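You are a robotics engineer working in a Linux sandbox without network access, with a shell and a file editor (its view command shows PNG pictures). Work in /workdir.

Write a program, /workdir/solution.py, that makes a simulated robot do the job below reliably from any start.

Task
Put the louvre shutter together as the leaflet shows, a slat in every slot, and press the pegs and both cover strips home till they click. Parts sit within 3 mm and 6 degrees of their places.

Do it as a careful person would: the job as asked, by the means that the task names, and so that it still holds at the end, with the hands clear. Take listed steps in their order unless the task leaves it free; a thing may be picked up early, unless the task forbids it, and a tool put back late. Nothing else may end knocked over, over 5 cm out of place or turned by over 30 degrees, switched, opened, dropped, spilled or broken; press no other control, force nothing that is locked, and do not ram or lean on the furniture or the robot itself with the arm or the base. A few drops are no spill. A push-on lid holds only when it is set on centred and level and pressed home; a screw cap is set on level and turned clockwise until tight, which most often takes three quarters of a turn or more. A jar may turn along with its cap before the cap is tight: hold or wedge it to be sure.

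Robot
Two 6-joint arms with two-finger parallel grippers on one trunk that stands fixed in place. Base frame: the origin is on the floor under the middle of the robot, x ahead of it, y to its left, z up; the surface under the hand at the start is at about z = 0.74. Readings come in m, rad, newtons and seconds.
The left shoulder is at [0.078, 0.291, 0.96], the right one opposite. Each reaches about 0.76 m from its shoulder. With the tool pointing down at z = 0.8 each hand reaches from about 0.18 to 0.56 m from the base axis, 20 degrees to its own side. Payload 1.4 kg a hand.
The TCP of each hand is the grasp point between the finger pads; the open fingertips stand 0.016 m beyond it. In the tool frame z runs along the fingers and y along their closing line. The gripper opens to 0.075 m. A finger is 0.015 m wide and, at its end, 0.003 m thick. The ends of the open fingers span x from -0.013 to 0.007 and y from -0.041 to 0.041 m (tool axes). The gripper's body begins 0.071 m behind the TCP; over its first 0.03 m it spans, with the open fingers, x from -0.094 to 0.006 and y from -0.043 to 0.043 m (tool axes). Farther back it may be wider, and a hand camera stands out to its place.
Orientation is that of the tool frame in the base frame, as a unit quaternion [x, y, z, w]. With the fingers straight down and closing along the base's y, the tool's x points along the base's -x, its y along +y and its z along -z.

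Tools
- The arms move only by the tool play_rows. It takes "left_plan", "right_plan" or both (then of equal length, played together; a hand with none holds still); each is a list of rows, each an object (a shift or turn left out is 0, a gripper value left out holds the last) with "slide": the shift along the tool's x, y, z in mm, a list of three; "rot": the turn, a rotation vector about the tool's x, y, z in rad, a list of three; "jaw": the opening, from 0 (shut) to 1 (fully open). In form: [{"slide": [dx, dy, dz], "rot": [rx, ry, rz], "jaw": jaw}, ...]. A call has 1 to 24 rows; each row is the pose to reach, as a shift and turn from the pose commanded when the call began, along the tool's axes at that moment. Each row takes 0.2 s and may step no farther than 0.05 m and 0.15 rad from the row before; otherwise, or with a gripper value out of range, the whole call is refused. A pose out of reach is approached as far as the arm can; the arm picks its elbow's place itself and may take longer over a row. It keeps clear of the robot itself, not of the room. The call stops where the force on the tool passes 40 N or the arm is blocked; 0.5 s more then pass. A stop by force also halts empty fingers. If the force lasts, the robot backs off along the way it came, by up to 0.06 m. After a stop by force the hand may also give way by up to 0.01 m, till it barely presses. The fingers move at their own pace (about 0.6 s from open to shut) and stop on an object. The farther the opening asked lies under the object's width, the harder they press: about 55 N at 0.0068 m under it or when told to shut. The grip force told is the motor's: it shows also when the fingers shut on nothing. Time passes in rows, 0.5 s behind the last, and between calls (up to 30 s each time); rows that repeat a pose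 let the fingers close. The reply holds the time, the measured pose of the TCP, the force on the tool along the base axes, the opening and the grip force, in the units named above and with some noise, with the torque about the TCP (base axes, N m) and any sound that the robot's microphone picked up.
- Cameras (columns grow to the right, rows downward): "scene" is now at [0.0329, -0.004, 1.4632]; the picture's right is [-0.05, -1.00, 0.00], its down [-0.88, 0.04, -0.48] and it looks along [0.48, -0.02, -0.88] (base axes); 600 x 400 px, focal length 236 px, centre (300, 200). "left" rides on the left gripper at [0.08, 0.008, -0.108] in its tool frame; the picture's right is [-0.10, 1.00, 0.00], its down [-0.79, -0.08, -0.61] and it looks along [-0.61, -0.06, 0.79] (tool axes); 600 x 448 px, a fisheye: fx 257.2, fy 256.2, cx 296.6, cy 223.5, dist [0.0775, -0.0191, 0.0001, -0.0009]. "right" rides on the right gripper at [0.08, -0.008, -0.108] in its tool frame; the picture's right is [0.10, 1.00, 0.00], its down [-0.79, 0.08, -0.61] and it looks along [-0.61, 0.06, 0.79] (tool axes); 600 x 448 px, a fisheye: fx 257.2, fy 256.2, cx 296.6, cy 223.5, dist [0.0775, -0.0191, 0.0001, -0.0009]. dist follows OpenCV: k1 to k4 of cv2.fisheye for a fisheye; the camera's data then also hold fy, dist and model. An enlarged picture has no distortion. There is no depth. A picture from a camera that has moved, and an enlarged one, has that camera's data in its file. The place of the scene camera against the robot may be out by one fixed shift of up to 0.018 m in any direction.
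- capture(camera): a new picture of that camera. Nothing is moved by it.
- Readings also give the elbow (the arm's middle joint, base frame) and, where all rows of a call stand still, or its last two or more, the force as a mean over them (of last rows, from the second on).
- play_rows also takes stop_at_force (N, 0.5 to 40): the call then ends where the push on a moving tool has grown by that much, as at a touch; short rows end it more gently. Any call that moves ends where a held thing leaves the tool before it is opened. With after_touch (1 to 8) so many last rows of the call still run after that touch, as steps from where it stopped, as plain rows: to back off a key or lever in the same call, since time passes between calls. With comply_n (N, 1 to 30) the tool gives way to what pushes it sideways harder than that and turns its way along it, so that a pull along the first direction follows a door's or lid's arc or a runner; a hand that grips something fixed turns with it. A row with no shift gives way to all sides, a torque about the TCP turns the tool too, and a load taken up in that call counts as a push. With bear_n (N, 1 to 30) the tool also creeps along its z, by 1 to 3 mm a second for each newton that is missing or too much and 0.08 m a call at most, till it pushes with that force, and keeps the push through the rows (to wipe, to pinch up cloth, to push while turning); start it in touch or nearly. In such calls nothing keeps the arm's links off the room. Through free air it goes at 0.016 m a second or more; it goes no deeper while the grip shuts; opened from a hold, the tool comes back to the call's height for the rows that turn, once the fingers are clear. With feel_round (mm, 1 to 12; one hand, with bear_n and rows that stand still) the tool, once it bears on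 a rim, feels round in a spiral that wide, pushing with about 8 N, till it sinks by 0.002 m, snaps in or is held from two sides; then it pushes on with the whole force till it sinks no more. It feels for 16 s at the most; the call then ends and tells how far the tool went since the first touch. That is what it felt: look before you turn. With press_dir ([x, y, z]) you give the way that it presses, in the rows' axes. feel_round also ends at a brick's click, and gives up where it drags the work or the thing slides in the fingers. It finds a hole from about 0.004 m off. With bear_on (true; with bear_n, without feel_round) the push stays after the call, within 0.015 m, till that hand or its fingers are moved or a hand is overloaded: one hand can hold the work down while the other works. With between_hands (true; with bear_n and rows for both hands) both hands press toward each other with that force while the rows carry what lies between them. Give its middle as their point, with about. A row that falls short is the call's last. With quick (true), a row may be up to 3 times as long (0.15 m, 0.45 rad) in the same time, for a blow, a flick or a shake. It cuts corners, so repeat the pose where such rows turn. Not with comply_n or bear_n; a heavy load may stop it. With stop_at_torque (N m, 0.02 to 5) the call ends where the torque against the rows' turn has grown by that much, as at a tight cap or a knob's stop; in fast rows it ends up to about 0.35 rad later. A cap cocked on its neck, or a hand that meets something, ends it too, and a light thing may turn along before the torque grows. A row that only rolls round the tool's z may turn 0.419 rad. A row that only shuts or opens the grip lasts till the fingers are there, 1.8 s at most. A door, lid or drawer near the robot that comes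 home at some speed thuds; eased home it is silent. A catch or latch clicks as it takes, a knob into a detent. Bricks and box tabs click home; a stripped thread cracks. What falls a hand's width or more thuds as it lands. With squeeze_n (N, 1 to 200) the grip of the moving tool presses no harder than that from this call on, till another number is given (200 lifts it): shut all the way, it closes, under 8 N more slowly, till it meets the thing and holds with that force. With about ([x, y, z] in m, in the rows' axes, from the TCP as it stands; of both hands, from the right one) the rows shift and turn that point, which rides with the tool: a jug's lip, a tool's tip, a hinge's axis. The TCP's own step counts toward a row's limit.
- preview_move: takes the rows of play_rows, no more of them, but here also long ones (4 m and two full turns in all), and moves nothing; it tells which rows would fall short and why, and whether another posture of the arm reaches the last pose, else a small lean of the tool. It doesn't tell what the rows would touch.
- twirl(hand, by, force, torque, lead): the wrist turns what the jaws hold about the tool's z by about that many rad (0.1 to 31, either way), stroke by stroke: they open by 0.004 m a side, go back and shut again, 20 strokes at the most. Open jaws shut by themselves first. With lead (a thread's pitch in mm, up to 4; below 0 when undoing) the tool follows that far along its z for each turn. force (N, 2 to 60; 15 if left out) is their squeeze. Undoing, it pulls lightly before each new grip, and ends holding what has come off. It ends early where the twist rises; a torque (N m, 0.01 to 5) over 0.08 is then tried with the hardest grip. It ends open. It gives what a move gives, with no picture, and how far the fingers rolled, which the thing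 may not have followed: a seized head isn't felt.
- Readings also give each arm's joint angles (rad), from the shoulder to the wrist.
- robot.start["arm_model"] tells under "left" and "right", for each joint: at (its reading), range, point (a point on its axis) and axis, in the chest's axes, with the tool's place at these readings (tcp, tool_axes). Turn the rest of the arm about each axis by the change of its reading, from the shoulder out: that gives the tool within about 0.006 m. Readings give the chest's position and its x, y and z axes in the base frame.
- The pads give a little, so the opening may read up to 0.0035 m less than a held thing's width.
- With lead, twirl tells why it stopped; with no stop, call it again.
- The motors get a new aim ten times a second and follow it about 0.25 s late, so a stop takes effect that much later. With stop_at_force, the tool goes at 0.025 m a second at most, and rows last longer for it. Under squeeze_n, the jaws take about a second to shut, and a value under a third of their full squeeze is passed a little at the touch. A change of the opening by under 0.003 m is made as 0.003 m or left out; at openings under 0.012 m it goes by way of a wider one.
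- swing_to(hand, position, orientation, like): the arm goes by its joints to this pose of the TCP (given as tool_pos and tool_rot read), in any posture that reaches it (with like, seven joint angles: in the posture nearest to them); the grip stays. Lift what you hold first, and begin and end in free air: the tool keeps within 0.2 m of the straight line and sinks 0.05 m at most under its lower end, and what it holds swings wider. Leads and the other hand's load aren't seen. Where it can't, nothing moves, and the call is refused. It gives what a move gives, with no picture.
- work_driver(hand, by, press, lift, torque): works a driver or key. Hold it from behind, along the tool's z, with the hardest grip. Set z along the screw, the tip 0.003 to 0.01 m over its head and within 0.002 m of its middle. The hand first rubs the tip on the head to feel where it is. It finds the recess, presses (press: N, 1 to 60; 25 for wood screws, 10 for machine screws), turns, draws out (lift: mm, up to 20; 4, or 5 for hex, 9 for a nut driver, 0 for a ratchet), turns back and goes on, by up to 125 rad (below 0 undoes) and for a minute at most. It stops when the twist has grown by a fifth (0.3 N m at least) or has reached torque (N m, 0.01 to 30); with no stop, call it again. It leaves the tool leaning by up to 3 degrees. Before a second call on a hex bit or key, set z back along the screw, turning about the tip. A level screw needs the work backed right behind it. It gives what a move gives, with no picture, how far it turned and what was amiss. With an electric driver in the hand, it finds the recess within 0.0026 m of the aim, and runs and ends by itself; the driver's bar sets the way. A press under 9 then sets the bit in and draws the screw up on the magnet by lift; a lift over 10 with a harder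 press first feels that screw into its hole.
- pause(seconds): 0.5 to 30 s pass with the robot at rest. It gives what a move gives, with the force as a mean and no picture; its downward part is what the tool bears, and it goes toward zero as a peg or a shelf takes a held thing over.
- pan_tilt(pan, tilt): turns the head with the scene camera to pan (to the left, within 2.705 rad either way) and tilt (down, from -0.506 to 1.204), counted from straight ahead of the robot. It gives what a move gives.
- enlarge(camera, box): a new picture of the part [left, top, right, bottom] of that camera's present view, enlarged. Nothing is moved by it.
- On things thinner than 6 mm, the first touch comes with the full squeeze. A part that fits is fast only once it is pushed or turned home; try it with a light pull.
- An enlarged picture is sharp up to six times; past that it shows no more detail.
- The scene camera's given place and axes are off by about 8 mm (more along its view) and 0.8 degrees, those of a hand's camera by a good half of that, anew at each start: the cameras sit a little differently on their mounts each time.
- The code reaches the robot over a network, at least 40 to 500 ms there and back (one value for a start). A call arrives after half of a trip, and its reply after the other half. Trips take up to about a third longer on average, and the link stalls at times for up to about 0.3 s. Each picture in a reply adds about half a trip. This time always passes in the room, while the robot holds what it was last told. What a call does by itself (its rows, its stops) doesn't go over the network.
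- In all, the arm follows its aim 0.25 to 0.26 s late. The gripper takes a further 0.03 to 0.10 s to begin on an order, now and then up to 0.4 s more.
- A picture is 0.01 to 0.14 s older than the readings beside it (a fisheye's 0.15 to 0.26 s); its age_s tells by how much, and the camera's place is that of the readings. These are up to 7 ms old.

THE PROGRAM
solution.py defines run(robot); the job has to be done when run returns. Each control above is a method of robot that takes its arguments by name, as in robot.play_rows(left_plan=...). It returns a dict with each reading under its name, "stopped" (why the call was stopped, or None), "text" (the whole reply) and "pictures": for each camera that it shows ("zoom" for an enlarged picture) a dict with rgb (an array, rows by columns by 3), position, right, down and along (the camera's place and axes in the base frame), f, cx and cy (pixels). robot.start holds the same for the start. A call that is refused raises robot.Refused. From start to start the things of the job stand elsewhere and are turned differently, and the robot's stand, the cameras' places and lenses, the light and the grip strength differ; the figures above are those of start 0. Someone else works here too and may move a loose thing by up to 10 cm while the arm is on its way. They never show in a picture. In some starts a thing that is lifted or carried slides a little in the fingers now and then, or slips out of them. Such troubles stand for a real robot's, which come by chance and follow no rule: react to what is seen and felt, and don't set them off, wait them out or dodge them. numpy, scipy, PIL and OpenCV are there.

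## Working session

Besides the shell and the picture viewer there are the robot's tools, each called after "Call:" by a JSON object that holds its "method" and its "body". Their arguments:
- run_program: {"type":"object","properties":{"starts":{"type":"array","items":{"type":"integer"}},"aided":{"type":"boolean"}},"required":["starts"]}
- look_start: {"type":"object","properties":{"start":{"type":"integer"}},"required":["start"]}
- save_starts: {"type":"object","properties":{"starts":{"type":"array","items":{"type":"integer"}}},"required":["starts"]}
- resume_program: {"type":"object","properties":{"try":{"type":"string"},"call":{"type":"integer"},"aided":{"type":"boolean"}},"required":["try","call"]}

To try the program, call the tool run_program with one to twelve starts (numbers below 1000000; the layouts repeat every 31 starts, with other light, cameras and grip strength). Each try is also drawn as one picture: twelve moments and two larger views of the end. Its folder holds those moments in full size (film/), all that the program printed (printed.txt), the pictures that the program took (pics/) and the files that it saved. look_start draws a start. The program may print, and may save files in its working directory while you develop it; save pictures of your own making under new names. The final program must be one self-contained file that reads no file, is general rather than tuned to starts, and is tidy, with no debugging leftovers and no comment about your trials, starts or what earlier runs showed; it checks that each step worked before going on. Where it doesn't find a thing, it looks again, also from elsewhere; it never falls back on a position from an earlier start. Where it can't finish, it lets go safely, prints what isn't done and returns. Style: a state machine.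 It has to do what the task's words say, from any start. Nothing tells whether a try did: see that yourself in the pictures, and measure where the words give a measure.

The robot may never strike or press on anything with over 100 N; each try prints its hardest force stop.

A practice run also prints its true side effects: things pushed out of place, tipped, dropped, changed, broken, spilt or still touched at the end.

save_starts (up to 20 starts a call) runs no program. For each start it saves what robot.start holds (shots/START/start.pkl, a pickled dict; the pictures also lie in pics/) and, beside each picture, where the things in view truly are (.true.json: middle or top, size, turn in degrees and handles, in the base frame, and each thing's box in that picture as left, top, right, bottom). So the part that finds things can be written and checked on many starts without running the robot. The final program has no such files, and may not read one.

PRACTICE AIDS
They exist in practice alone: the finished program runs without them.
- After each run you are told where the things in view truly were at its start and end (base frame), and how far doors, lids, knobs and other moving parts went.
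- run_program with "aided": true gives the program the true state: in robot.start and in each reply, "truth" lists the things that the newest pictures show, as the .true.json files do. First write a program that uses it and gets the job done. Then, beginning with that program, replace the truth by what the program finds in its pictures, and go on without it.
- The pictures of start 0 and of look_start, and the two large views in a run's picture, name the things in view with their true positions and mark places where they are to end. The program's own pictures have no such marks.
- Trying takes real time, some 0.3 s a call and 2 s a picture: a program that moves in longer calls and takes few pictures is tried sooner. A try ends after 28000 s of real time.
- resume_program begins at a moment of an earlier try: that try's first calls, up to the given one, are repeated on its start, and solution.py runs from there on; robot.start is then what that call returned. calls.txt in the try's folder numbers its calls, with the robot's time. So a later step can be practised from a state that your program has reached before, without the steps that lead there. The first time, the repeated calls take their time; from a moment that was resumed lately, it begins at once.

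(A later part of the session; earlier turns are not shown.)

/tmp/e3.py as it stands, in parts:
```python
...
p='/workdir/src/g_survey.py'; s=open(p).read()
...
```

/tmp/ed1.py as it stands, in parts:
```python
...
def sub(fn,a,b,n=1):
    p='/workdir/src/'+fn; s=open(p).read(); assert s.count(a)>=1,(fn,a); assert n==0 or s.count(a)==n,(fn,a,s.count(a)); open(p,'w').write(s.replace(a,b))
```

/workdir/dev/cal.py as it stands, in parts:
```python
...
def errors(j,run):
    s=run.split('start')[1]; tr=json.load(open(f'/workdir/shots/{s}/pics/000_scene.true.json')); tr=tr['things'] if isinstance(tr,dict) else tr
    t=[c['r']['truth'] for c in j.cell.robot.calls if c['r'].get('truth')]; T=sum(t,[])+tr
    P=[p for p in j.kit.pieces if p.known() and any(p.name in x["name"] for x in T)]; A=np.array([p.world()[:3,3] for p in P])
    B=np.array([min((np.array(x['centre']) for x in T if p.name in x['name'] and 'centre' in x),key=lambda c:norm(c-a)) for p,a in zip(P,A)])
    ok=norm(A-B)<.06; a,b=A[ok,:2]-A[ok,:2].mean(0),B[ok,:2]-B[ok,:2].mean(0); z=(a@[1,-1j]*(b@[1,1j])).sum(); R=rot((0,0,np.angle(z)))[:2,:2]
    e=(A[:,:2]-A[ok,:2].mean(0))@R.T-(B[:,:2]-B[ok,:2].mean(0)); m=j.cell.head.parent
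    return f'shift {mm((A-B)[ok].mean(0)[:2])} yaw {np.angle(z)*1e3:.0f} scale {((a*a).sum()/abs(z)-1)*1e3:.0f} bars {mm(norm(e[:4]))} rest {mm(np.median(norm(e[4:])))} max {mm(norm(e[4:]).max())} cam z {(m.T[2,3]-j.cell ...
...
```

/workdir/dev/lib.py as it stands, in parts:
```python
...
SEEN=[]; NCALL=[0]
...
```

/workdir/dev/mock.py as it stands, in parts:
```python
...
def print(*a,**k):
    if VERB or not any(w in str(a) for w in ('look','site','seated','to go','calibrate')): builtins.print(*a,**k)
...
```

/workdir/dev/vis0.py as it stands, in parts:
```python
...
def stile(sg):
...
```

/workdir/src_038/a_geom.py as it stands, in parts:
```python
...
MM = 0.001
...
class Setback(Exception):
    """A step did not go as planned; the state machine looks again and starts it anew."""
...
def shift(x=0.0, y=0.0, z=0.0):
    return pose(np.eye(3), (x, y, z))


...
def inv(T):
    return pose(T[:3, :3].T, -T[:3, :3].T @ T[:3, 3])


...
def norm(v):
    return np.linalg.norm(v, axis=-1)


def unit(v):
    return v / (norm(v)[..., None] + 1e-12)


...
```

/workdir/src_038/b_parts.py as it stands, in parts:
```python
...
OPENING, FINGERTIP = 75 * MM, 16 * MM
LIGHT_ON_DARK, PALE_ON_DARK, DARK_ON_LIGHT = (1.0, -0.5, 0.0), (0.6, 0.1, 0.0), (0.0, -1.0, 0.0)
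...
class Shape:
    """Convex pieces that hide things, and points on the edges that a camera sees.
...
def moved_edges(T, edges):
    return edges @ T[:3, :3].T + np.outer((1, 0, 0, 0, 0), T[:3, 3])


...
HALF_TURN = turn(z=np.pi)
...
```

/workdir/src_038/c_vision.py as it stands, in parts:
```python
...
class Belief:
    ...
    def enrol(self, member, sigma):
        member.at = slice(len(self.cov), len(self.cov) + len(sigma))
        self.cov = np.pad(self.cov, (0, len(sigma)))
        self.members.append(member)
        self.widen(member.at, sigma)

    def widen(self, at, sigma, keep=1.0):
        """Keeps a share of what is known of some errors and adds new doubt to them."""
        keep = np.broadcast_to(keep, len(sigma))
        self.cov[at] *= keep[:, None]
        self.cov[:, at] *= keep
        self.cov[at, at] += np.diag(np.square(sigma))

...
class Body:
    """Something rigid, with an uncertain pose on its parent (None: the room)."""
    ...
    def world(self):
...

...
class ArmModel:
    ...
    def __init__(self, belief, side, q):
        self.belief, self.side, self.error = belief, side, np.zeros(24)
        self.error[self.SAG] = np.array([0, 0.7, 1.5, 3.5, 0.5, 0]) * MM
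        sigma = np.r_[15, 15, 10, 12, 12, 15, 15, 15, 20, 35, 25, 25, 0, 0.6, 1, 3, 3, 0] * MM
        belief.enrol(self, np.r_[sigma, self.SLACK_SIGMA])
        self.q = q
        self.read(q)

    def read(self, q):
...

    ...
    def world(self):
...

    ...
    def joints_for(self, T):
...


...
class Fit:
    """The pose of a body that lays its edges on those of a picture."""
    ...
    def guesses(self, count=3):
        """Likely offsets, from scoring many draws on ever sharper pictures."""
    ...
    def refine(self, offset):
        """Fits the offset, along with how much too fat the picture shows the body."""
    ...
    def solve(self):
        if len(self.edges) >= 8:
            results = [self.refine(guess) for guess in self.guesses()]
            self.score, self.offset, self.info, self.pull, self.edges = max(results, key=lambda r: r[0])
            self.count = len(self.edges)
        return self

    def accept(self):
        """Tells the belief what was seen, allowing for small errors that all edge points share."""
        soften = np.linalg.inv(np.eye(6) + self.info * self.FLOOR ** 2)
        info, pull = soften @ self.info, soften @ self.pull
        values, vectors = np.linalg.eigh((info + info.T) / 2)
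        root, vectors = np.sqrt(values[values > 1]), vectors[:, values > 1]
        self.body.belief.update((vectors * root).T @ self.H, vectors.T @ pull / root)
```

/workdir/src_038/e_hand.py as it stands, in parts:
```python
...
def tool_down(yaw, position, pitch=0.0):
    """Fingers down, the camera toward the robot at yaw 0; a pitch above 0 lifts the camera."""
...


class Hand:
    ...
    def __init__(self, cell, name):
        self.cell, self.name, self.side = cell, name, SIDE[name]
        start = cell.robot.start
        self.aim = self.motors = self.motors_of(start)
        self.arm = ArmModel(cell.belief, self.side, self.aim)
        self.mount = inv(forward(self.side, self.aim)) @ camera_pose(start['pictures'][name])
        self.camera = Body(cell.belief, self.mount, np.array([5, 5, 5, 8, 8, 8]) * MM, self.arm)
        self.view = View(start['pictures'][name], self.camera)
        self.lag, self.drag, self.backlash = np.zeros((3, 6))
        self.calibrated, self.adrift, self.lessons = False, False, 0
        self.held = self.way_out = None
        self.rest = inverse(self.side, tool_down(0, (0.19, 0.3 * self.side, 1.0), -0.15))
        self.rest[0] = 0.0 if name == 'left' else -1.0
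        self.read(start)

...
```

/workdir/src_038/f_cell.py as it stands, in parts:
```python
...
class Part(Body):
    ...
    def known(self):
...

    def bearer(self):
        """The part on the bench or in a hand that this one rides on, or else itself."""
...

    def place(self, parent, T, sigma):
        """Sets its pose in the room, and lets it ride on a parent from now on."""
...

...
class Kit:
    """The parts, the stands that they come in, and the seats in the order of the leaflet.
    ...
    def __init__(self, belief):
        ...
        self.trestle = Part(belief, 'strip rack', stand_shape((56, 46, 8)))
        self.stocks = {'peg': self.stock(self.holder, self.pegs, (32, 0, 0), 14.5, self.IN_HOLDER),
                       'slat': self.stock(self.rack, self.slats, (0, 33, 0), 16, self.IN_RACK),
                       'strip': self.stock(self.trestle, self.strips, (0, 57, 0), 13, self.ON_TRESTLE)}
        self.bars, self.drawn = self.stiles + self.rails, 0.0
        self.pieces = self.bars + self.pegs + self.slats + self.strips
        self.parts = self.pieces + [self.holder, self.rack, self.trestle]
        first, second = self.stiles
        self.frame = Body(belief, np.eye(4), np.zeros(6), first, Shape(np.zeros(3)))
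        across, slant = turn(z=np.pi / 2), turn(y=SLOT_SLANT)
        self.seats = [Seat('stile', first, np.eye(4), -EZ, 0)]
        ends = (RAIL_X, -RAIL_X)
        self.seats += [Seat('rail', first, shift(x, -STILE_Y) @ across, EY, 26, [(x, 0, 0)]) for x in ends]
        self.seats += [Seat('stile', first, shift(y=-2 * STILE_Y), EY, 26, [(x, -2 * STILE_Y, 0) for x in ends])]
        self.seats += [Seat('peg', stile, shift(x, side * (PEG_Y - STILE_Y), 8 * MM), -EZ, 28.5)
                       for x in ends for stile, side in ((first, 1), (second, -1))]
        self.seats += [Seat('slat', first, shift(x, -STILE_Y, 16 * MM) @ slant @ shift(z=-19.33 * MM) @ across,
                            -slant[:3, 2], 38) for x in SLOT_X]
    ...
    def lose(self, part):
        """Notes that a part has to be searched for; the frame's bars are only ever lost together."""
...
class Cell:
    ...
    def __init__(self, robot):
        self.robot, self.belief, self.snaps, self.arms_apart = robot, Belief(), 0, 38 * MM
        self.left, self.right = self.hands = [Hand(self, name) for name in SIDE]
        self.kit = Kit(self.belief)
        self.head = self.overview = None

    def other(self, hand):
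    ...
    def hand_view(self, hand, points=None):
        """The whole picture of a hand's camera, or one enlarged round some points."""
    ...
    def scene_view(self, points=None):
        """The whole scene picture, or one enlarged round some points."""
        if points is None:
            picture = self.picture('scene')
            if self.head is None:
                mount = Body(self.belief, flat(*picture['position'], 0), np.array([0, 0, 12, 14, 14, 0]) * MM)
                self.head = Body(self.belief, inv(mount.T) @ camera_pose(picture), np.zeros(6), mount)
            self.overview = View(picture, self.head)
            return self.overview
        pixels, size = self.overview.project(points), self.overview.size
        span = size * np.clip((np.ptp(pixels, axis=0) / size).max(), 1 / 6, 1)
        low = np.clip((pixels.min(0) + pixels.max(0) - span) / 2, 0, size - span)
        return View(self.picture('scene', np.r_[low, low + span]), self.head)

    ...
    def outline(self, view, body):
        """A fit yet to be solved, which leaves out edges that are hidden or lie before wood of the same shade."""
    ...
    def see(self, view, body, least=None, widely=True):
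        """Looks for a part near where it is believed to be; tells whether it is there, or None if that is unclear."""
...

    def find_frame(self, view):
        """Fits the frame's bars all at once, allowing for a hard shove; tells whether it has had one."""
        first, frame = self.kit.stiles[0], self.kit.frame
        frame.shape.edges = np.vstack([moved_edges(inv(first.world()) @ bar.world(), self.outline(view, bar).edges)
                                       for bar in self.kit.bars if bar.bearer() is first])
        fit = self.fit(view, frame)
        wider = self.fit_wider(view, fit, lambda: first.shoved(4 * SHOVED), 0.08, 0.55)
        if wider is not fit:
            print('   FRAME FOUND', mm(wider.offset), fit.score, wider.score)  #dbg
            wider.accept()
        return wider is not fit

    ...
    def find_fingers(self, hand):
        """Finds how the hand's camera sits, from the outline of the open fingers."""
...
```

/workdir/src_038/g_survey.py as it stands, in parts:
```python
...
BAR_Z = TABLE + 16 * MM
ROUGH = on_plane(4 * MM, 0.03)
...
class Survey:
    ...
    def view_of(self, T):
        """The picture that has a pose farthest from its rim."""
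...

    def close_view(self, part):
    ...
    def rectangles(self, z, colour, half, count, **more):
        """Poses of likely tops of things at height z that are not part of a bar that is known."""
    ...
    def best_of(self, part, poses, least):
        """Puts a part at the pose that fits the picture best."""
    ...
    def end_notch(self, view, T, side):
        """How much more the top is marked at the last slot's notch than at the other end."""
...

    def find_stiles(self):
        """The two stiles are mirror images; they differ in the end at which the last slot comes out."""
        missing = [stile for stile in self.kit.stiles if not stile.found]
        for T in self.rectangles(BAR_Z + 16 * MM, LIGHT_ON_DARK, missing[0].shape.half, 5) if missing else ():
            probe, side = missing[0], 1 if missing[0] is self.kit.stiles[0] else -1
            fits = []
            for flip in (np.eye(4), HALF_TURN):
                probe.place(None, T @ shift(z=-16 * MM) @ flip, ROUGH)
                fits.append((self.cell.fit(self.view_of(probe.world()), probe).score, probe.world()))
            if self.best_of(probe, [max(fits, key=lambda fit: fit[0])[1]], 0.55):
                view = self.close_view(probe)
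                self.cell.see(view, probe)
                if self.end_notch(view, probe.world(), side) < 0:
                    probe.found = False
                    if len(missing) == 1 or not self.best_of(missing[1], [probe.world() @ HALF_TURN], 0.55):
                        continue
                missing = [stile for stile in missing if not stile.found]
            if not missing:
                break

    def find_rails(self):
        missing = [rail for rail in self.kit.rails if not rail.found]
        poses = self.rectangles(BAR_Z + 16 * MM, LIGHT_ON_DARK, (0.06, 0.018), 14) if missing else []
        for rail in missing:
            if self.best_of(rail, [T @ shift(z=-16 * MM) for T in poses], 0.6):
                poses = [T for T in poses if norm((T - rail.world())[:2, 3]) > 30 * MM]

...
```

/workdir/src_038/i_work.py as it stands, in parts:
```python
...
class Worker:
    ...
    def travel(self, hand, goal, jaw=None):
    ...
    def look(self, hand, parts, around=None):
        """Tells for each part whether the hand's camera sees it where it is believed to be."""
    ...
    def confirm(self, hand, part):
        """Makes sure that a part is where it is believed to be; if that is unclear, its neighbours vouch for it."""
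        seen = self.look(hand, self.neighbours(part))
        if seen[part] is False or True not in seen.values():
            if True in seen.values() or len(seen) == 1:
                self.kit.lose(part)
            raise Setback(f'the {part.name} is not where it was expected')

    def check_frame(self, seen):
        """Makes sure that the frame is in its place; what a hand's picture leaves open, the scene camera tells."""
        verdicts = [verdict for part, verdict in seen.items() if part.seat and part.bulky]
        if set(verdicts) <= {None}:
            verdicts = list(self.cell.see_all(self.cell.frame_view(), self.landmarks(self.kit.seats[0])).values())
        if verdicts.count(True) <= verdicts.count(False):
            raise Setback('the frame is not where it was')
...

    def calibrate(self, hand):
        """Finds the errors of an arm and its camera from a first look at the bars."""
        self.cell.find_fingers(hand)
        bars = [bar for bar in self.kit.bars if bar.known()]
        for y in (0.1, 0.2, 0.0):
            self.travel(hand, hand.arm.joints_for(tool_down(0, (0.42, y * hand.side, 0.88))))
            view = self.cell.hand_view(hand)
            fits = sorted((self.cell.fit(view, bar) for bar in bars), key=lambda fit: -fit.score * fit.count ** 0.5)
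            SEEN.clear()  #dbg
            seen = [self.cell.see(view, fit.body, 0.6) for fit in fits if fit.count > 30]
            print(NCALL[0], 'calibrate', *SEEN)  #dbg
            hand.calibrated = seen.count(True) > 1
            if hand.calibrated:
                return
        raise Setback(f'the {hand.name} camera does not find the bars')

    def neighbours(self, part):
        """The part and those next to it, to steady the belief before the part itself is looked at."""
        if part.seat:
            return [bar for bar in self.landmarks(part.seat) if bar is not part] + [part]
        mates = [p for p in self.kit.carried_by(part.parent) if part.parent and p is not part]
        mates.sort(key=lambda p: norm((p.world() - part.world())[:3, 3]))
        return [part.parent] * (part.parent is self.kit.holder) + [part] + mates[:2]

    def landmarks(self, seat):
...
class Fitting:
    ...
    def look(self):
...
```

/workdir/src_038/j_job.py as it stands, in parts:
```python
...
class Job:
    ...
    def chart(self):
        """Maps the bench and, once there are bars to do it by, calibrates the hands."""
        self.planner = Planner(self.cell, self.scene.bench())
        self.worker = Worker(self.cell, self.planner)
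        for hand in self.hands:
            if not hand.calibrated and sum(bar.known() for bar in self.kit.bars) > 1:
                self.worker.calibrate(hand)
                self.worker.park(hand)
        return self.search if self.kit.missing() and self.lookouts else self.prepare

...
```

```bash
cd /workdir; cat > /tmp/e1.py <<'EOF'
exec(open('/tmp/ed1.py').read())
sub('c_vision.py','''    def accept(self):
        """Tells the belief what was seen, allowing for small errors that all edge points share."""
        soften = np.linalg.inv(np.eye(6) + self.info * self.FLOOR ** 2)
''','''    def accept(self, looseness=1.0):
        """Tells the belief what was seen, allowing for errors that all edge points share.

        From afar, a body's size, and so its distance, and its tilt are seen poorly.
        """
        eye = inv(self.start)[:3, 3]
        far, shared = max(norm(eye) - 0.3, 0), np.diag((looseness * self.FLOOR) ** 2)
        shared[:3, :3] += np.outer(eye, eye) * (0.003 * far / np.ptp(self.edges[:, 0], axis=0).max()) ** 2
        shared[3:, 3:] += (np.eye(3) - np.outer(unit(eye), unit(eye))) * (0.025 * far) ** 2
        soften = np.linalg.inv(np.eye(6) + self.info @ shared)
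''')
sub('c_vision.py','''        self.belief, self.side, self.error = belief, side, np.zeros(24)
        self.error[self.SAG] = np.array([0, 0.7, 1.5, 3.5, 0.5, 0]) * MM
        sigma = np.r_[15, 15, 10, 12, 12, 15, 15, 15, 20, 35, 25, 25, 0, 0.6, 1, 3, 3, 0] * MM
        belief.enrol(self, np.r_[sigma, self.SLACK_SIGMA])
        self.q = q
        self.read(q)
''','''        self.belief, self.side, self.q = belief, side, q
        belief.enrol(self, np.zeros(24))
        self.forget()

    def forget(self):
        """Goes back to what is known of any arm of its kind."""
        self.error = np.zeros(24)
        self.error[self.SAG] = np.array([0, 0.7, 1.5, 3.5, 0.5, 0]) * MM
        sigma = np.r_[15, 15, 10, 12, 12, 15, 15, 15, 20, 35, 25, 25, 0, 0.6, 1, 3, 3, 0] * MM
        self.belief.widen(self.at, np.r_[sigma, self.SLACK_SIGMA], 0.0)
        self.read(self.q)
''')
sub('f_cell.py','np.array([0, 0, 12, 14, 14, 0]) * MM','np.array([0, 0, 17, 14, 14, 0]) * MM')
sub('f_cell.py','''        self.frame = Body(belief, np.eye(4), np.zeros(6), first, Shape(np.zeros(3)))
''','')
sub('f_cell.py','''        self.kit = Kit(self.belief)
''','''        self.kit = Kit(self.belief)
        self.group = Body(self.belief, np.eye(4), np.zeros(6), None, Shape(np.zeros(3)))
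''')
sub('f_cell.py','''    def find_frame(self, view):
        """Fits the frame's bars all at once, allowing for a hard shove; tells whether it has had one."""
        first, frame = self.kit.stiles[0], self.kit.frame
        frame.shape.edges = np.vstack([moved_edges(inv(first.world()) @ bar.world(), self.outline(view, bar).edges)
                                       for bar in self.kit.bars if bar.bearer() is first])
        fit = self.fit(view, frame)
''','''    def fit_together(self, view, bars):
        """Fits some bars as one rigid body that rides on the first of them."""
        self.group.parent = bars[0]
        self.group.shape.edges = np.vstack([moved_edges(inv(bars[0].world()) @ bar.world(),
                                                        self.outline(view, bar).edges) for bar in bars])
        return self.fit(view, self.group)

    def find_frame(self, view):
        """Fits the frame's bars all at once, allowing for a hard shove; tells whether it has had one."""
        first = self.kit.stiles[0]
        fit = self.fit_together(view, [bar for bar in self.kit.bars if bar.bearer() is first])
''')
s=open('/workdir/src/g_survey.py').read()
a=s.index('    def find_stiles(self):'); b=s.index('    def find_rails(self):')
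s=s[:a]+'''    def find_stiles(self):
        """The first stile that is found corrects the camera, so the search for the second begins anew."""
        missing = [stile for stile in self.kit.stiles if not stile.found]
        tops = self.rectangles(BAR_Z + 16 * MM, LIGHT_ON_DARK, missing[0].shape.half, 5) if missing else ()
        if any(self.is_stile(T @ shift(z=-16 * MM), missing) for T in tops):
            self.find_stiles()

    def is_stile(self, T, missing):
        """The two stiles are mirror images; they differ in the end at which the last slot comes out."""
        probe, fits = missing[0], []
        for flip in (np.eye(4), HALF_TURN):
            probe.place(None, T @ flip, ROUGH)
            fits.append((self.cell.fit(self.view_of(T), probe).score, probe.world()))
        T = max(fits, key=lambda fit: fit[0])[1]
        if not self.best_of(probe, [T @ shift(x * MM) for x in (0, 12, -12, 24, -24)], 0.55):
            return False
        view = self.close_view(probe)
        self.cell.see(view, probe)
        probe.found = self.end_notch(view, probe.world(), 1 if probe is self.kit.stiles[0] else -1) > 0
        return probe.found or (len(missing) > 1 and self.best_of(missing[1], [probe.world() @ HALF_TURN], 0.55))

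'''+s[b:]
open('/workdir/src/g_survey.py','w').write(s)
s=open('/workdir/src/i_work.py').read()
a=s.index('    def calibrate(self, hand):'); b=s.index('    def neighbours(self, part):')
s=s[:a]+'''    def calibrate(self, hand):
        """Finds the errors of an arm and its camera from a look at the bars, all at once and then one by one."""
        cell = self.cell
        if hand.width > OPENING - 2 * MM:
            cell.find_fingers(hand)
        for y in (0.1, 0.2, 0.0):
            hand.arm.forget()
            self.travel(hand, hand.arm.joints_for(tool_down(0, (0.42, y * hand.side, 0.88))))
            view = cell.hand_view(hand)
            shown = {bar: len(cell.outline(view, bar).edges) for bar in self.kit.bars if bar.known()}
            bars = sorted(shown, key=shown.get, reverse=True)
            together = cell.fit_together(view, bars)
            SEEN.clear(); SEEN.append(f'together:{together.score:.2f}/{together.count}')  #dbg
            if together.score > 0.4:
                together.accept(looseness=8)
            seen = [cell.see(view, bar, 0.6) for bar in bars if shown[bar] > 30]
            print(NCALL[0], 'calibrate', *SEEN)  #dbg
            if seen.count(True) > max(seen.count(False), 1):
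                hand.calibrated, hand.misses = True, 0
                return
        hand.arm.forget()
        raise Setback(f'the {hand.name} camera does not find the bars')

'''+s[b:]
open('/workdir/src/i_work.py','w').write(s)
sub('i_work.py','''        """Makes sure that a part is where it is believed to be; if that is unclear, its neighbours vouch for it."""
        seen = self.look(hand, self.neighbours(part))
        if seen[part] is False or True not in seen.values():
            if True in seen.values() or len(seen) == 1:
                self.kit.lose(part)
            raise Setback(f'the {part.name} is not where it was expected')
''','''        """Makes sure that a part is where it is believed to be; if that is unclear, its neighbours vouch for it.

        A hand that misses bars time after time has to be calibrated anew.
        """
        seen = self.look(hand, self.neighbours(part))
        if seen[part] is False or True not in seen.values():
            hand.misses += part.bulky
            hand.calibrated &= hand.misses < 2
            if True in seen.values() or len(seen) == 1:
                self.kit.lose(part)
            raise Setback(f'the {part.name} is not where it was expected')
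        hand.misses = 0
''')
sub('e_hand.py','self.calibrated, self.adrift, self.lessons = False, False, 0','self.calibrated, self.adrift, self.lessons, self.misses = False, False, 0, 0')
sub('j_job.py','if not hand.calibrated and sum(','if not hand.calibrated and not hand.held and sum(')
EOF
python3 /tmp/e1.py; grep -n "kit.frame\b\|\.frame\b" src/*.py dev/*.py | head; (python3 dev/cal.py -f 038_start20 038_start22 > /tmp/c1.txt 2>&1 & python3 dev/cal.py -f 038_start26 038_start24 > /tmp/c2.txt 2>&1; wait); cut -c1-260 /tmp/c1.txt /tmp/c2.txt
```

```text
dev/fall.py:9:    if not hasattr(k,'frame'): k.frame=Body(j.cell.belief,np.eye(4),np.zeros(6),k.stiles[0],Shape(np.zeros(3)))
## 038_start20 35 s stile:0.92/463/12.8 stile:0.95/463/2.2 stile:0.94/463/0.9 stile:0.89/418/2.6 stile:0.88/451/3.6 rail:0.93/258/2.0 rail:0.82/258/2.5 peg holder:0.97/188/1.7 strip:0.83/159/3.8 strip:0.97/176/0.7 []
    shift [ 9.  -3.3] yaw 13 scale 9 bars [1.8 3.1 1.7 2.4] rest 2.1 max 29.6 cam z 9 tilt [-2.1 10.2]
12 calibrate together:0.77/930 stile:0.86/299/0.9 stile:0.76/257/1.9 rail:0.84/252/0.4 rail:0.66/214/0.8
16 calibrate together:0.82/915 stile:0.89/428/2.2 rail:0.77/258/0.3 rail:0.75/250/4.0 stile:0.84/229/0.7
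    shift [ 9.7 -4.8] yaw 12 scale 11 bars [1.5 2.  2.  1.7] rest 2.1 max 30.0 cam z 11 tilt [-3.9 10.2]
    R [11. -1.  5.  0. -1.  0. -2. -1. -2. 13. 12. -2.] L [ 6. -5.  3.  0. -3.  6. -5. -4. -7. -7.  4. 12.]
## 038_start22 34 s stile:0.89/463/34.7 stile:0.80/463/2.7 stile:0.93/463/4.3 stile:0.95/463/1.3 rail:0.86/206/4.0 rail:0.84/259/3.6 peg holder:0.95/188/4.3 strip:0.86/176/4.5 strip:0.77/176/2.0 []
    shift [  0.6 -16.3] yaw 2 scale -2 bars [0.6 2.5 1.9 3.4] rest 1.7 max 35.0 cam z 30 tilt [-6.2 10.7]
12 calibrate together:0.72/951 stile:0.93/306/1.4 stile:0.68/292/4.2 rail:0.71/242/0.4 wider0.60>0.60 rail:0.60/135/0.4
16 calibrate together:0.80/1242 stile:0.95/427/0.4 stile:0.88/433/2.9 rail:0.79/182/0.3 rail:0.79/237/0.6
    shift [  0.9 -16.4] yaw 2 scale -2 bars [0.6 2.5 1.8 3.2] rest 1.8 max 34.9 cam z 29 tilt [-6.4 10.1]
    R [ 12. -14.   7.   4.   2. -10.  -9.   1.   6.  41. -20.   5.] L [  3. -13.   4.   2.  -2.  -5.   4.  -2.  -4.   1.   4.   1.]
## 038_start26 37 s stile:0.88/463/22.4 stile:0.89/463/2.9 stile:0.90/463/6.2 stile:0.91/451/6.3 stile:0.93/451/5.0 rail:0.84/256/3.5 rail:0.80/257/2.5 peg holder:0.93/188/4.4 strip:0.94/167/1.1 strip:0.94/112/2.1 []
    shift [-6.9  2.6] yaw 41 scale 42 bars [16.5  6.8 18.  12.7] rest 14.4 max 31.9 cam z 11 tilt [ 4.8 -0.6]
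12 calibrate together:0.75/1083 stile:0.93/444/1.4 rail:0.70/247/1.6 stile:0.80/328/0.9 rail:0.68/111/0.3
16 calibrate together:0.82/925 stile:0.92/368/1.8 stile:0.82/451/5.3 rail:0.81/192/1.1 rail:0.82/89/0.3
    shift [-6.6  4.8] yaw 52 scale 31 bars [15.7  2.  14.3  6.2] rest 11.0 max 37.0 cam z 11 tilt [ 3.2 -2.2]
    R [-17.   7.   6.   2.   1.   2.  -6.  -2.   6.  25.   8.  10.] L [-13.  18.   3. -11.   3.  -9.   6.  -5.   1.  10. -43. -25.]
## 038_start24 34 s stile:0.93/463/0.9 stile:0.95/463/1.8 stile:0.95/463/0.5 stile:0.95/427/0.8 stile:0.97/451/2.2 rail:0.89/262/3.2 rail:0.94/263/1.9 peg holder:0.97/188/2.3 strip:0.80/67/3.0 strip:0.87/138/0.5 []
    shift [ 1.  11.9] yaw 39 scale 13 bars [11.8  6.1 14.   4.7] rest 7.4 max 26.8 cam z -1 tilt [-0.3  1.4]
12 calibrate together:0.93/36 stile:0.89/349/6.4 rail:0.77/261/1.7 stile:0.68/240/0.7 rail:0.80/251/0.6
16 calibrate together:0.87/1027 stile:0.92/328/0.4 stile:0.88/261/4.1 rail:0.94/247/0.2 rail:0.88/250/1.0
    shift [-0.5 12. ] yaw 33 scale 14 bars [10.   5.4 12.4  4.1] rest 10.6 max 23.5 cam z -1 tilt [-0.2  1. ]
    R [-17.  12.   2.  -3.  -4.   3.   3.  -5.  -5. -15.   8.  14.] L [ -6.  16.   5.  -3.   0.  -3.  -2.  -2.   4.  26.   0. -11.]
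```

```bash
cd /workdir; cat > /tmp/e1.py <<'EOF'
exec(open('/tmp/ed1.py').read())
sub('f_cell.py','        return self.fit(view, self.group)\n','        return Fit(view, self.group, []).solve()\n')
sub('c_vision.py','''            results = [self.refine(guess) for guess in self.guesses()]
            self.score, self.offset, self.info, self.pull, self.edges = max(results, key=lambda r: r[0])
''','''            enough, results = len(self.edges) / 2, [self.refine(guess) for guess in self.guesses()]
            best = max(results, key=lambda result: result[0] * min(len(result[-1]), enough))
            self.score, self.offset, self.info, self.pull, self.edges = best
''')
s=open('/workdir/dev/cal.py').read()
s=s.replace("    ok=norm(A-B)<.06;","    d=(A-B)[:4].mean(0); B=np.array([min((np.array(x['centre']) for x in T if p.name in x['name'] and 'centre' in x),key=lambda c:norm(c-a+d)) for p,a in zip(P,A)])\n    ok=(norm(A-B-d)<.012)|(np.arange(len(A))<4);")
open('/workdir/dev/cal.py','w').write(s)
EOF
python3 /tmp/e1.py; (python3 dev/cal.py -f 038_start{19,21,23,25,27,28,29,30} 036_start{0,1,2,4} > /tmp/c1.txt 2>&1 & python3 dev/cal.py 038_start{26,24,20,22} > /tmp/c2.txt 2>&1;  python3 dev/cal.py -f 036_start{5,6,10,11,12,17,18} >> /tmp/c2.txt 2>&1; wait); grep -v "^    R" /tmp/c1.txt /tmp/c2.txt | cut -d: -f2- | cut -c1-230
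```

```text
## 038_start19 36 s stile:0.87/463/16.1 stile:0.88/463/6.0 stile:0.89/463/4.5 stile:0.94/434/4.6 stile:0.89/463/0.1 rail:0.89/260/0.3 rail:0.89/262/1.3 peg holder:0.86/188/3.6 strip:0.90/176/4.1 strip:0.90/176/1.6 []
    shift [-12.2 -17.1] yaw -19 scale 1 bars [2.4 3.3 0.6 1.1] rest 0.7 max 31.2 cam z -6 tilt [1.2 4.1]
12 calibrate together:0.81/904 stile:0.96/383/1.8 stile:0.76/261/2.2 rail:0.77/203/0.2 rail:0.76/129/0.9
16 calibrate together:0.83/1197 stile:0.80/390/0.5 stile:0.88/392/1.7 rail:0.92/249/0.2 rail:0.88/191/0.5
    shift [-13.4 -14.8] yaw -18 scale -1 bars [2.2 1.8 0.2 0.4] rest 0.8 max 30.6 cam z -8 tilt [4.1 4.7]
## 038_start21 39 s stile:0.92/463/9.9 stile:0.94/463/0.5 stile:0.94/463/1.2 stile:0.86/463/2.3 stile:0.82/463/0.2 rail:0.92/262/3.4 rail:0.83/257/1.9 peg holder:0.94/188/1.6 strip:0.90/176/3.0 strip:0.84/176/2.2 []
    shift [  6.4 -10.9] yaw 9 scale 2 bars [1.2 1.7 1.8 0.1] rest 0.8 max 32.5 cam z 10 tilt [4.1 5.1]
12 calibrate together:0.78/950 stile:0.91/411/0.6 rail:0.72/262/2.6 rail:0.84/235/0.4 stile:0.72/47/0.4
16 calibrate together:0.90/873 stile:0.93/253/1.0 stile:0.92/317/3.8 rail:0.95/240/0.1 rail:0.85/154/0.0
    shift [  6.6 -11. ] yaw 8 scale 3 bars [1.2 1.8 0.2 0.1] rest 0.8 max 32.6 cam z 10 tilt [4.1 5.3]
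## 038_start23 41 s stile:0.95/463/4.2 stile:0.97/463/3.5 stile:0.93/463/1.9 stile:0.97/463/2.4 rail:0.87/263/2.2 rail:0.75/256/1.2 peg holder:0.97/188/2.7 ['strip', 'strip']
    shift [4.3 6.1] yaw 7 scale 1 bars [0.5 0.3 0.2 0.4] rest 0.3 max 0.9 cam z -4 tilt [1.6 4.6]
12 calibrate together:0.85/1043 stile:0.96/300/1.2 stile:0.83/270/1.0 rail:0.89/251/0.6 rail:0.73/250/0.2
16 calibrate together:0.89/1185 stile:0.94/376/1.0 stile:0.92/360/1.1 rail:0.87/249/1.2 rail:0.90/215/0.2
    shift [4.5 5.6] yaw 6 scale 2 bars [0.3 0.9 0.4 0.6] rest 0.6 max 1.1 cam z -3 tilt [0.8 5.1]
## 038_start25 42 s stile:0.86/463/23.0 stile:0.90/463/1.4 stile:0.88/463/10.5 stile:0.89/463/5.8 rail:0.92/258/1.0 rail:0.82/255/3.0 peg holder:0.96/187/2.0 strip:0.86/176/2.6 strip:0.85/176/1.6 []
    shift [  7.3 -11.8] yaw 3 scale 2 bars [1.2 2.4 0.7 1.1] rest 1.1 max 56.7 cam z 20 tilt [3.5 9.9]
12 calibrate together:0.69/968 stile:0.62/323/0.5 rail:0.82/247/5.0 stile:0.80/265/0.6 wider0.58>0.58 rail:0.58/201/0.4
16 calibrate together:0.75/1232 stile:0.89/351/2.7 stile:0.83/363/3.4 rail:0.89/252/2.6 rail:0.83/180/0.3
    shift [  8.8 -12.1] yaw 2 scale 3 bars [1.  1.9 0.7 0.8] rest 1.2 max 56.6 cam z 19 tilt [3.1 8.1]
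## 038_start27 47 s stile:0.92/463/21.0 stile:0.92/463/2.6 stile:0.94/463/7.1 stile:0.96/451/5.9 stile:0.95/451/5.4 rail:0.86/257/3.3 rail:0.90/263/1.3 peg holder:0.96/188/3.0 strip:0.93/176/2.4 strip:0.97/176/1.6 []
    shift [-10.7 -10.9] yaw 13 scale 0 bars [1.1 2.  0.4 0.3] rest 0.8 max 33.8 cam z 9 tilt [1.7 3.7]
12 calibrate together:0.72/977 stile:0.70/359/2.2 stile:0.89/276/0.6 rail:0.77/198/2.1 rail:0.64/163/0.5
16 calibrate together:0.77/1087 stile:0.88/358/2.6 stile:0.94/273/2.7 rail:0.91/206/1.3 rail:0.79/167/0.2
    shift [ -9.3 -11.9] yaw 12 scale 2 bars [0.6 1.2 0.3 0.6] rest 0.9 max 34.0 cam z 9 tilt [0.4 2.5]
## 038_start28 46 s stile:0.89/463/18.0 stile:0.92/463/2.1 stile:0.91/463/4.4 stile:0.96/451/0.7 stile:0.94/451/1.0 rail:0.97/258/2.1 rail:0.92/259/3.0 peg holder:0.97/188/2.2 strip:0.90/176/4.5 strip:0.85/156/2.8 []
    shift [1.3 0. ] yaw 7 scale 1 bars [0.6 0.3 0.3 1.3] rest 0.5 max 32.9 cam z 11 tilt [ 3.2 -0.8]
12 calibrate together:0.85/780 stile:0.91/359/1.5 rail:0.89/252/0.7 stile:0.79/220/0.9
16 calibrate together:0.90/802 stile:0.93/317/1.2 stile:0.90/258/0.9 rail:0.94/252/1.0
    shift [ 2.  -0.5] yaw 7 scale 3 bars [0.2 0.9 0.1 2.3] rest 0.8 max 33.4 cam z 13 tilt [ 2.5 -0.6]
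## 038_start29 43 s stile:0.92/451/13.2 stile:0.94/451/3.3 stile:0.94/463/2.6 stile:0.92/463/1.8 rail:0.90/263/5.2 rail:0.89/264/3.1 peg holder:0.94/188/1.5 strip:0.00/0/0.0 strip:0.97/81/1.2 []
    shift [ 2.7 21.9] yaw 3 scale 0 bars [0.6 0.7 0.4 0.6] rest 0.5 max 31.8 cam z -9 tilt [-3.   6.6]
12 calibrate together:0.80/1109 stile:0.90/414/1.0 stile:0.75/395/1.7 rail:0.83/203/0.4 rail:0.87/130/0.2
16 calibrate together:0.83/873 stile:0.93/415/1.1 rail:0.76/252/0.5 stile:0.90/255/0.8 rail:0.85/25/0.0
    shift [ 2.1 21.1] yaw 3 scale 0 bars [0.5 0.6 0.2 0.4] rest 0.5 max 31.7 cam z -9 tilt [-4.   7.2]
## 038_start30 40 s stile:0.88/463/22.9 stile:0.90/463/4.4 stile:0.90/463/4.8 stile:0.95/388/2.2 stile:0.94/451/3.6 rail:0.90/208/1.4 rail:0.88/259/2.7 peg holder:0.95/175/4.0 strip:0.80/176/4.1 strip:0.89/176/1.6 []
    shift [1.9 6.2] yaw -0 scale 1 bars [0.4 1.2 0.6 0.7] rest 0.5 max 32.3 cam z 14 tilt [ 6.6 -4.9]
12 calibrate together:0.83/925 stile:0.89/383/0.9 stile:0.75/272/0.4 rail:0.91/251/0.9 rail:0.68/48/0.1
16 calibrate together:0.87/1005 stile:0.88/358/2.0 stile:0.92/300/4.3 rail:0.90/252/1.1 rail:0.91/116/0.2
    shift [2.8 5.6] yaw -0 scale 3 bars [0.4 0.8 0.8 0.6] rest 0.8 max 32.7 cam z 15 tilt [ 5.8 -5.1]
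## 036_start0 36 s stile:0.91/463/2.2 stile:0.94/463/2.1 stile:0.93/463/0.4 stile:0.95/413/2.6 stile:0.93/451/2.3 rail:0.95/262/2.0 rail:0.76/257/1.9 peg holder:0.97/188/2.1 strip:0.95/176/2.8 strip:0.91/108/1.6 []
    shift [-9.4  8.3] yaw -7 scale -0 bars [0.6 0.4 0.3 0.4] rest 0.4 max 32.2 cam z -5 tilt [-2.8  0. ]
12 calibrate together:0.83/684 stile:0.92/370/0.6 rail:0.79/243/1.0 rail:0.82/125/0.6 stile:0.82/26/0.7
16 calibrate together:0.88/803 stile:0.93/342/0.4 rail:0.86/252/2.6 rail:0.83/225/2.0 stile:0.89/145/0.8
    shift [-8.8  7.8] yaw -7 scale 1 bars [0.5 1.  0.2 0.3] rest 0.5 max 32.5 cam z -4 tilt [-3.5 -0.4]
## 036_start1 34 s stile:0.92/463/18.6 stile:0.95/463/3.3 stile:0.95/463/4.0 stile:0.91/451/1.9 stile:0.96/451/0.7 rail:0.87/260/3.0 rail:0.89/261/3.6 peg holder:0.97/175/4.1 strip:0.96/176/3.7 strip:0.92/176/1.7 []
    shift [-11.8  24.8] yaw 4 scale 0 bars [0.9 0.4 0.6 1. ] rest 0.7 max 31.7 cam z 14 tilt [4.5 4.5]
12 calibrate together:0.74/929 rail:0.74/254/1.2 rail:0.83/249/1.9 stile:0.80/243/1.6 stile:0.63/195/0.3
16 calibrate together:0.84/988 stile:0.91/320/0.9 rail:0.91/253/4.7 stile:0.90/169/0.6 rail:0.84/175/0.6
    shift [-10.7  24.2] yaw 4 scale 1 bars [0.5 0.7 0.4 0.7] rest 0.7 max 32.0 cam z 14 tilt [3.8 3.4]
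## 036_start2 36 s stile:0.91/451/5.0 stile:0.91/451/1.1 stile:0.93/463/8.1 stile:0.94/463/1.2 rail:0.93/256/2.7 rail:0.96/263/2.2 peg holder:0.96/188/4.0 strip:0.83/121/3.4 strip:0.94/165/1.7 []
    shift [-4.  -7.4] yaw -2 scale 1 bars [0.4 0.6 0.8 0.5] rest 1.0 max 33.2 cam z 6 tilt [6.6 2.4]
12 calibrate together:0.78/1057 stile:0.71/381/1.7 stile:0.89/268/1.1 rail:0.82/247/1.4 rail:0.85/200/1.1
16 calibrate together:0.88/1026 stile:0.93/352/0.8 stile:0.88/291/2.2 rail:0.93/254/0.6 rail:0.96/172/0.8
    shift [-2.  -7.3] yaw -1 scale 2 bars [0.2 0.3 0.5 0.5] rest 0.8 max 33.1 cam z 5 tilt [ 6.7 -0.3]
## 036_start4 36 s stile:0.81/463/14.2 stile:0.86/463/0.6 stile:0.77/463/4.1 stile:0.91/463/1.2 rail:0.86/256/3.4 rail:0.85/255/2.3 peg holder:0.95/188/3.3 strip:0.90/176/1.6 strip:0.72/136/2.5 []
    shift [-19.8   0.5] yaw 22 scale -2 bars [0.4 0.9 2.1 2.4] rest 0.5 max 32.1 cam z 14 tilt [-2.6  0.3]
12 calibrate together:0.79/1152 stile:0.92/451/1.1 stile:0.94/273/1.0 rail:0.79/217/0.8 rail:0.69/118/0.3
16 calibrate together:0.81/952 stile:0.87/357/0.9 stile:0.91/360/1.3 rail:0.80/167/2.8 rail:0.70/38/0.2
    shift [-19.2  -1.3] yaw 21 scale 2 bars [0.4 1.1 0.8 1.3] rest 0.6 max 33.2 cam z 17 tilt [-5.2  1.1]
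## 038_start26 0 s stile:0.88/463/22.4 stile:0.89/463/2.9 stile:0.90/463/6.2 stile:0.91/451/6.3 stile:0.93/451/5.0 rail:0.84/256/3.5 rail:0.80/257/2.5 peg holder:0.93/188/4.4 strip:0.94/167/1.1 strip:0.94/112/2.1 []
    shift [-24.3   5.5] yaw 13 scale 2 bars [1.  0.6 2.  1.9] rest 1.1 max 33.3 cam z 11 tilt [ 4.8 -0.6]
12 calibrate together:0.75/1084 stile:0.93/444/1.4 rail:0.70/247/1.6 stile:0.80/328/0.9 rail:0.68/111/0.3
16 calibrate together:0.81/984 stile:0.92/369/1.8 stile:0.82/451/5.3 rail:0.81/192/1.1 rail:0.81/89/0.2
    shift [-22.5   4.3] yaw 12 scale 3 bars [0.9 1.3 1.6 1.2] rest 1.4 max 33.5 cam z 11 tilt [ 3.2 -2.2]
## 038_start24 0 s stile:0.93/463/0.9 stile:0.95/463/1.8 stile:0.95/463/0.5 stile:0.95/427/0.8 stile:0.97/451/2.2 rail:0.89/262/3.2 rail:0.94/263/1.9 peg holder:0.97/188/2.3 strip:0.80/67/3.0 strip:0.87/138/0.5 []
    shift [-14.5  12.7] yaw -10 scale 1 bars [1.5 0.9 0.5 0.6] rest 0.6 max 0.9 cam z -1 tilt [-0.3  1.4]
12 calibrate together:0.78/1041 stile:0.89/350/0.8 rail:0.77/260/1.2 stile:0.68/241/0.6 rail:0.80/251/0.5
16 calibrate together:0.87/1066 stile:0.92/328/0.4 stile:0.88/261/4.0 rail:0.94/247/0.2 rail:0.88/250/1.0
    shift [-14.1  12.7] yaw -10 scale 2 bars [1.7 1.1 0.5 0.8] rest 0.6 max 1.0 cam z -1 tilt [-0.3  1. ]
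## 038_start20 0 s stile:0.92/463/12.8 stile:0.95/463/2.2 stile:0.94/463/0.9 stile:0.89/418/2.6 stile:0.88/451/3.6 rail:0.93/258/2.0 rail:0.82/258/2.5 peg holder:0.97/188/1.7 strip:0.83/159/3.8 strip:0.97/176/0.7 []
    shift [ 9.4 -1.5] yaw 15 scale -2 bars [0.4 1.4 0.3 0.6] rest 0.6 max 31.6 cam z 9 tilt [-2.1 10.2]
12 calibrate together:0.77/988 stile:0.86/299/0.9 stile:0.76/257/1.9 rail:0.84/252/0.4 rail:0.66/214/0.8
16 calibrate together:0.80/1147 stile:0.88/427/2.1 rail:0.77/258/0.3 rail:0.75/250/4.0 stile:0.84/229/0.7
    shift [10.1 -3. ] yaw 14 scale 0 bars [0.  0.2 0.3 0.3] rest 0.5 max 32.0 cam z 11 tilt [-3.9 10.2]
## 038_start22 0 s stile:0.89/463/34.7 stile:0.80/463/2.7 stile:0.93/463/4.3 stile:0.95/463/1.3 rail:0.86/206/4.0 rail:0.84/259/3.6 peg holder:0.95/188/4.3 strip:0.86/176/4.5 strip:0.77/176/2.0 []
    shift [  0.3 -18.1] yaw 1 scale 2 bars [0.6 0.9 0.5 1.6] rest 0.9 max 33.1 cam z 30 tilt [-6.2 10.7]
12 calibrate together:0.72/951 stile:0.93/306/1.4 stile:0.68/292/4.2 rail:0.71/242/0.4 wider0.60>0.60 rail:0.60/135/0.4
16 calibrate together:0.80/1305 stile:0.95/427/0.5 stile:0.88/433/2.9 rail:0.79/182/0.3 rail:0.79/237/0.6
    shift [  0.6 -18.2] yaw 1 scale 2 bars [0.6 0.9 0.5 1.4] rest 0.9 max 33.0 cam z 29 tilt [-6.4 10.1]
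## 036_start5 35 s stile:0.91/463/11.2 stile:0.94/463/2.6 stile:0.93/463/2.5 stile:0.95/463/3.7 stile:0.97/463/1.3 rail:0.88/256/3.0 rail:0.85/259/2.9 peg holder:0.97/188/2.3 strip:0.94/176/3.5 strip:0.87/116/1.8 []
    shift [-17.2   5.6] yaw -1 scale 1 bars [0.5 0.7 0.6 0.8] rest 0.6 max 32.6 cam z 9 tilt [2.1 6.3]
12 calibrate together:0.75/1028 stile:0.73/404/1.0 stile:0.93/215/2.1 rail:0.69/224/0.5 rail:0.75/152/0.0
16 calibrate together:0.85/1036 stile:0.94/438/1.0 stile:0.86/267/1.2 rail:0.86/152/0.2 rail:0.89/145/0.1
    shift [-16.6   5.3] yaw -2 scale 1 bars [0.5 0.6 0.5 0.7] rest 0.5 max 32.4 cam z 9 tilt [1.6 5.4]
## 036_start6 38 s stile:0.90/463/7.2 stile:0.95/463/0.4 stile:0.93/463/0.1 stile:0.96/451/3.0 stile:0.96/451/3.3 rail:0.96/258/2.6 rail:0.88/258/1.8 peg holder:0.97/188/3.3 strip:0.84/109/4.8 strip:0.92/176/1.1 []
    shift [-2.  -1.5] yaw 6 scale -1 bars [0.7 1.2 0.5 0.7] rest 0.5 max 31.9 cam z 2 tilt [-3.2  5.2]
12 calibrate together:0.84/930 stile:0.93/414/0.2 rail:0.81/243/0.5 stile:0.77/171/0.7 rail:0.69/123/0.3
16 calibrate together:0.87/1129 stile:0.91/365/0.1 stile:0.89/317/1.0 rail:0.90/252/0.5 rail:0.83/242/0.3
    shift [-2.1 -2. ] yaw 6 scale 0 bars [0.4 0.6 0.3 0.1] rest 0.4 max 32.3 cam z 4 tilt [-3.8  6.2]
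## 036_start10 37 s stile:0.90/463/3.7 stile:0.93/463/2.3 stile:0.92/463/1.0 stile:0.75/463/2.9 stile:0.96/463/0.7 rail:0.87/259/1.4 rail:0.86/259/2.1 peg holder:0.94/188/2.3 strip:0.80/176/1.7 strip:0.87/176/2.3 []
    shift [-12.1 -11.2] yaw -1 scale 1 bars [0.1 1.2 0.2 0.6] rest 0.4 max 32.5 cam z -1 tilt [2.2 2.9]
12 calibrate together:0.83/953 stile:0.96/440/0.7 stile:0.75/294/1.9 rail:0.91/254/0.4 rail:0.00/29/0.0
16 calibrate together:0.80/1051 stile:0.80/373/2.0 stile:0.86/302/5.5 rail:0.86/205/0.2 rail:0.82/190/0.3
    shift [-12.1 -11.2] yaw -1 scale 2 bars [0.1 1.5 0.2 0.8] rest 0.4 max 32.8 cam z -0 tilt [2.1 3.4]
## 036_start11 44 s stile:0.90/463/19.4 stile:0.94/463/3.2 stile:0.93/463/3.6 stile:0.97/405/1.3 stile:0.98/451/0.9 rail:0.90/256/3.2 rail:0.85/259/3.9 peg holder:0.98/188/2.4 strip:0.90/176/3.2 strip:0.94/176/0.8 []
    shift [-3.  -9.6] yaw 1 scale 1 bars [0.6 0.6 0.7 0.7] rest 0.8 max 57.1 cam z 18 tilt [6.5 9.3]
12 calibrate together:0.73/595 stile:0.87/294/1.7 rail:0.76/247/1.0 wider0.60>0.60 stile:0.60/111/1.0 rail:0.00/0/0.0
16 calibrate together:0.80/955 stile:0.75/327/2.0 rail:0.89/252/5.7 stile:0.87/257/0.3 rail:0.82/153/0.3
    shift [-2.7 -9.9] yaw 1 scale 3 bars [0.5 0.8 0.8 0.5] rest 1.2 max 56.7 cam z 19 tilt [6.  9.8]
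## 036_start12 48 s stile:0.92/463/4.9 stile:0.93/463/0.4 stile:0.94/463/0.1 stile:0.95/451/4.4 stile:0.96/451/4.7 rail:0.85/259/1.5 rail:0.83/259/1.9 peg holder:0.96/188/2.4 strip:0.91/142/2.4 strip:0.95/176/1.1 []
    shift [12.4  3.8] yaw 7 scale -1 bars [0.6 1.  0.3 0.7] rest 0.4 max 32.2 cam z 3 tilt [-2.3  5.8]
12 calibrate together:0.74/939 stile:0.76/463/1.9 rail:0.75/257/1.8 rail:0.79/187/0.5 stile:0.76/162/1.2
16 calibrate together:0.82/662 stile:0.90/311/1.4 rail:0.79/179/1.6 rail:0.87/207/1.3 stile:0.84/216/0.1
    shift [12.4  4. ] yaw 7 scale -0 bars [0.6 0.9 0.4 0.8] rest 0.4 max 32.4 cam z 4 tilt [-2.   6.1]
## 036_start17 47 s stile:0.89/463/8.6 stile:0.85/463/2.1 stile:0.92/463/0.9 stile:0.96/463/0.6 rail:0.94/258/2.9 rail:0.91/208/1.3 peg holder:0.97/188/3.9 strip:0.91/176/3.4 strip:0.90/152/1.8 []
    shift [-0.2 10.9] yaw -8 scale -2 bars [0.9 0.5 0.7 0.4] rest 0.8 max 31.2 cam z -7 tilt [-15.4   2.9]
12 calibrate together:0.70/962 stile:0.86/340/0.8 rail:0.83/257/1.0 stile:0.63/223/2.7 rail:0.70/162/0.6
16 calibrate together:0.85/1170 stile:0.87/351/0.8 stile:0.90/318/6.6 rail:0.87/256/0.3 rail:0.84/249/0.5
    shift [-0.8  9.8] yaw -9 scale 1 bars [0.1 0.9 0.1 0.5] rest 0.4 max 31.9 cam z -4 tilt [-16.8   4.8]
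## 036_start18 46 s stile:0.90/463/23.9 stile:0.93/463/3.8 stile:0.92/463/4.5 stile:0.94/463/0.9 rail:0.81/259/3.0 rail:0.72/249/2.9 peg holder:0.96/188/2.2 strip:0.89/99/3.7 strip:0.98/151/0.5 []
    shift [-3.1 -1. ] yaw -2 scale 1 bars [0.6 1.8 0.7 1.4] rest 0.8 max 32.6 cam z 20 tilt [3.9 5. ]
12 calibrate together:0.81/839 stile:0.74/285/0.8 rail:0.92/206/4.0 stile:0.95/245/0.2 rail:0.69/147/0.7
16 calibrate together:0.89/1100 stile:0.94/440/0.8 stile:0.87/403/0.9 rail:0.92/251/0.2
    shift [-2.3 -0.7] yaw -2 scale 0 bars [0.6 1.2 0.6 1.1] rest 0.6 max 32.3 cam z 19 tilt [4.4 3.1]
```

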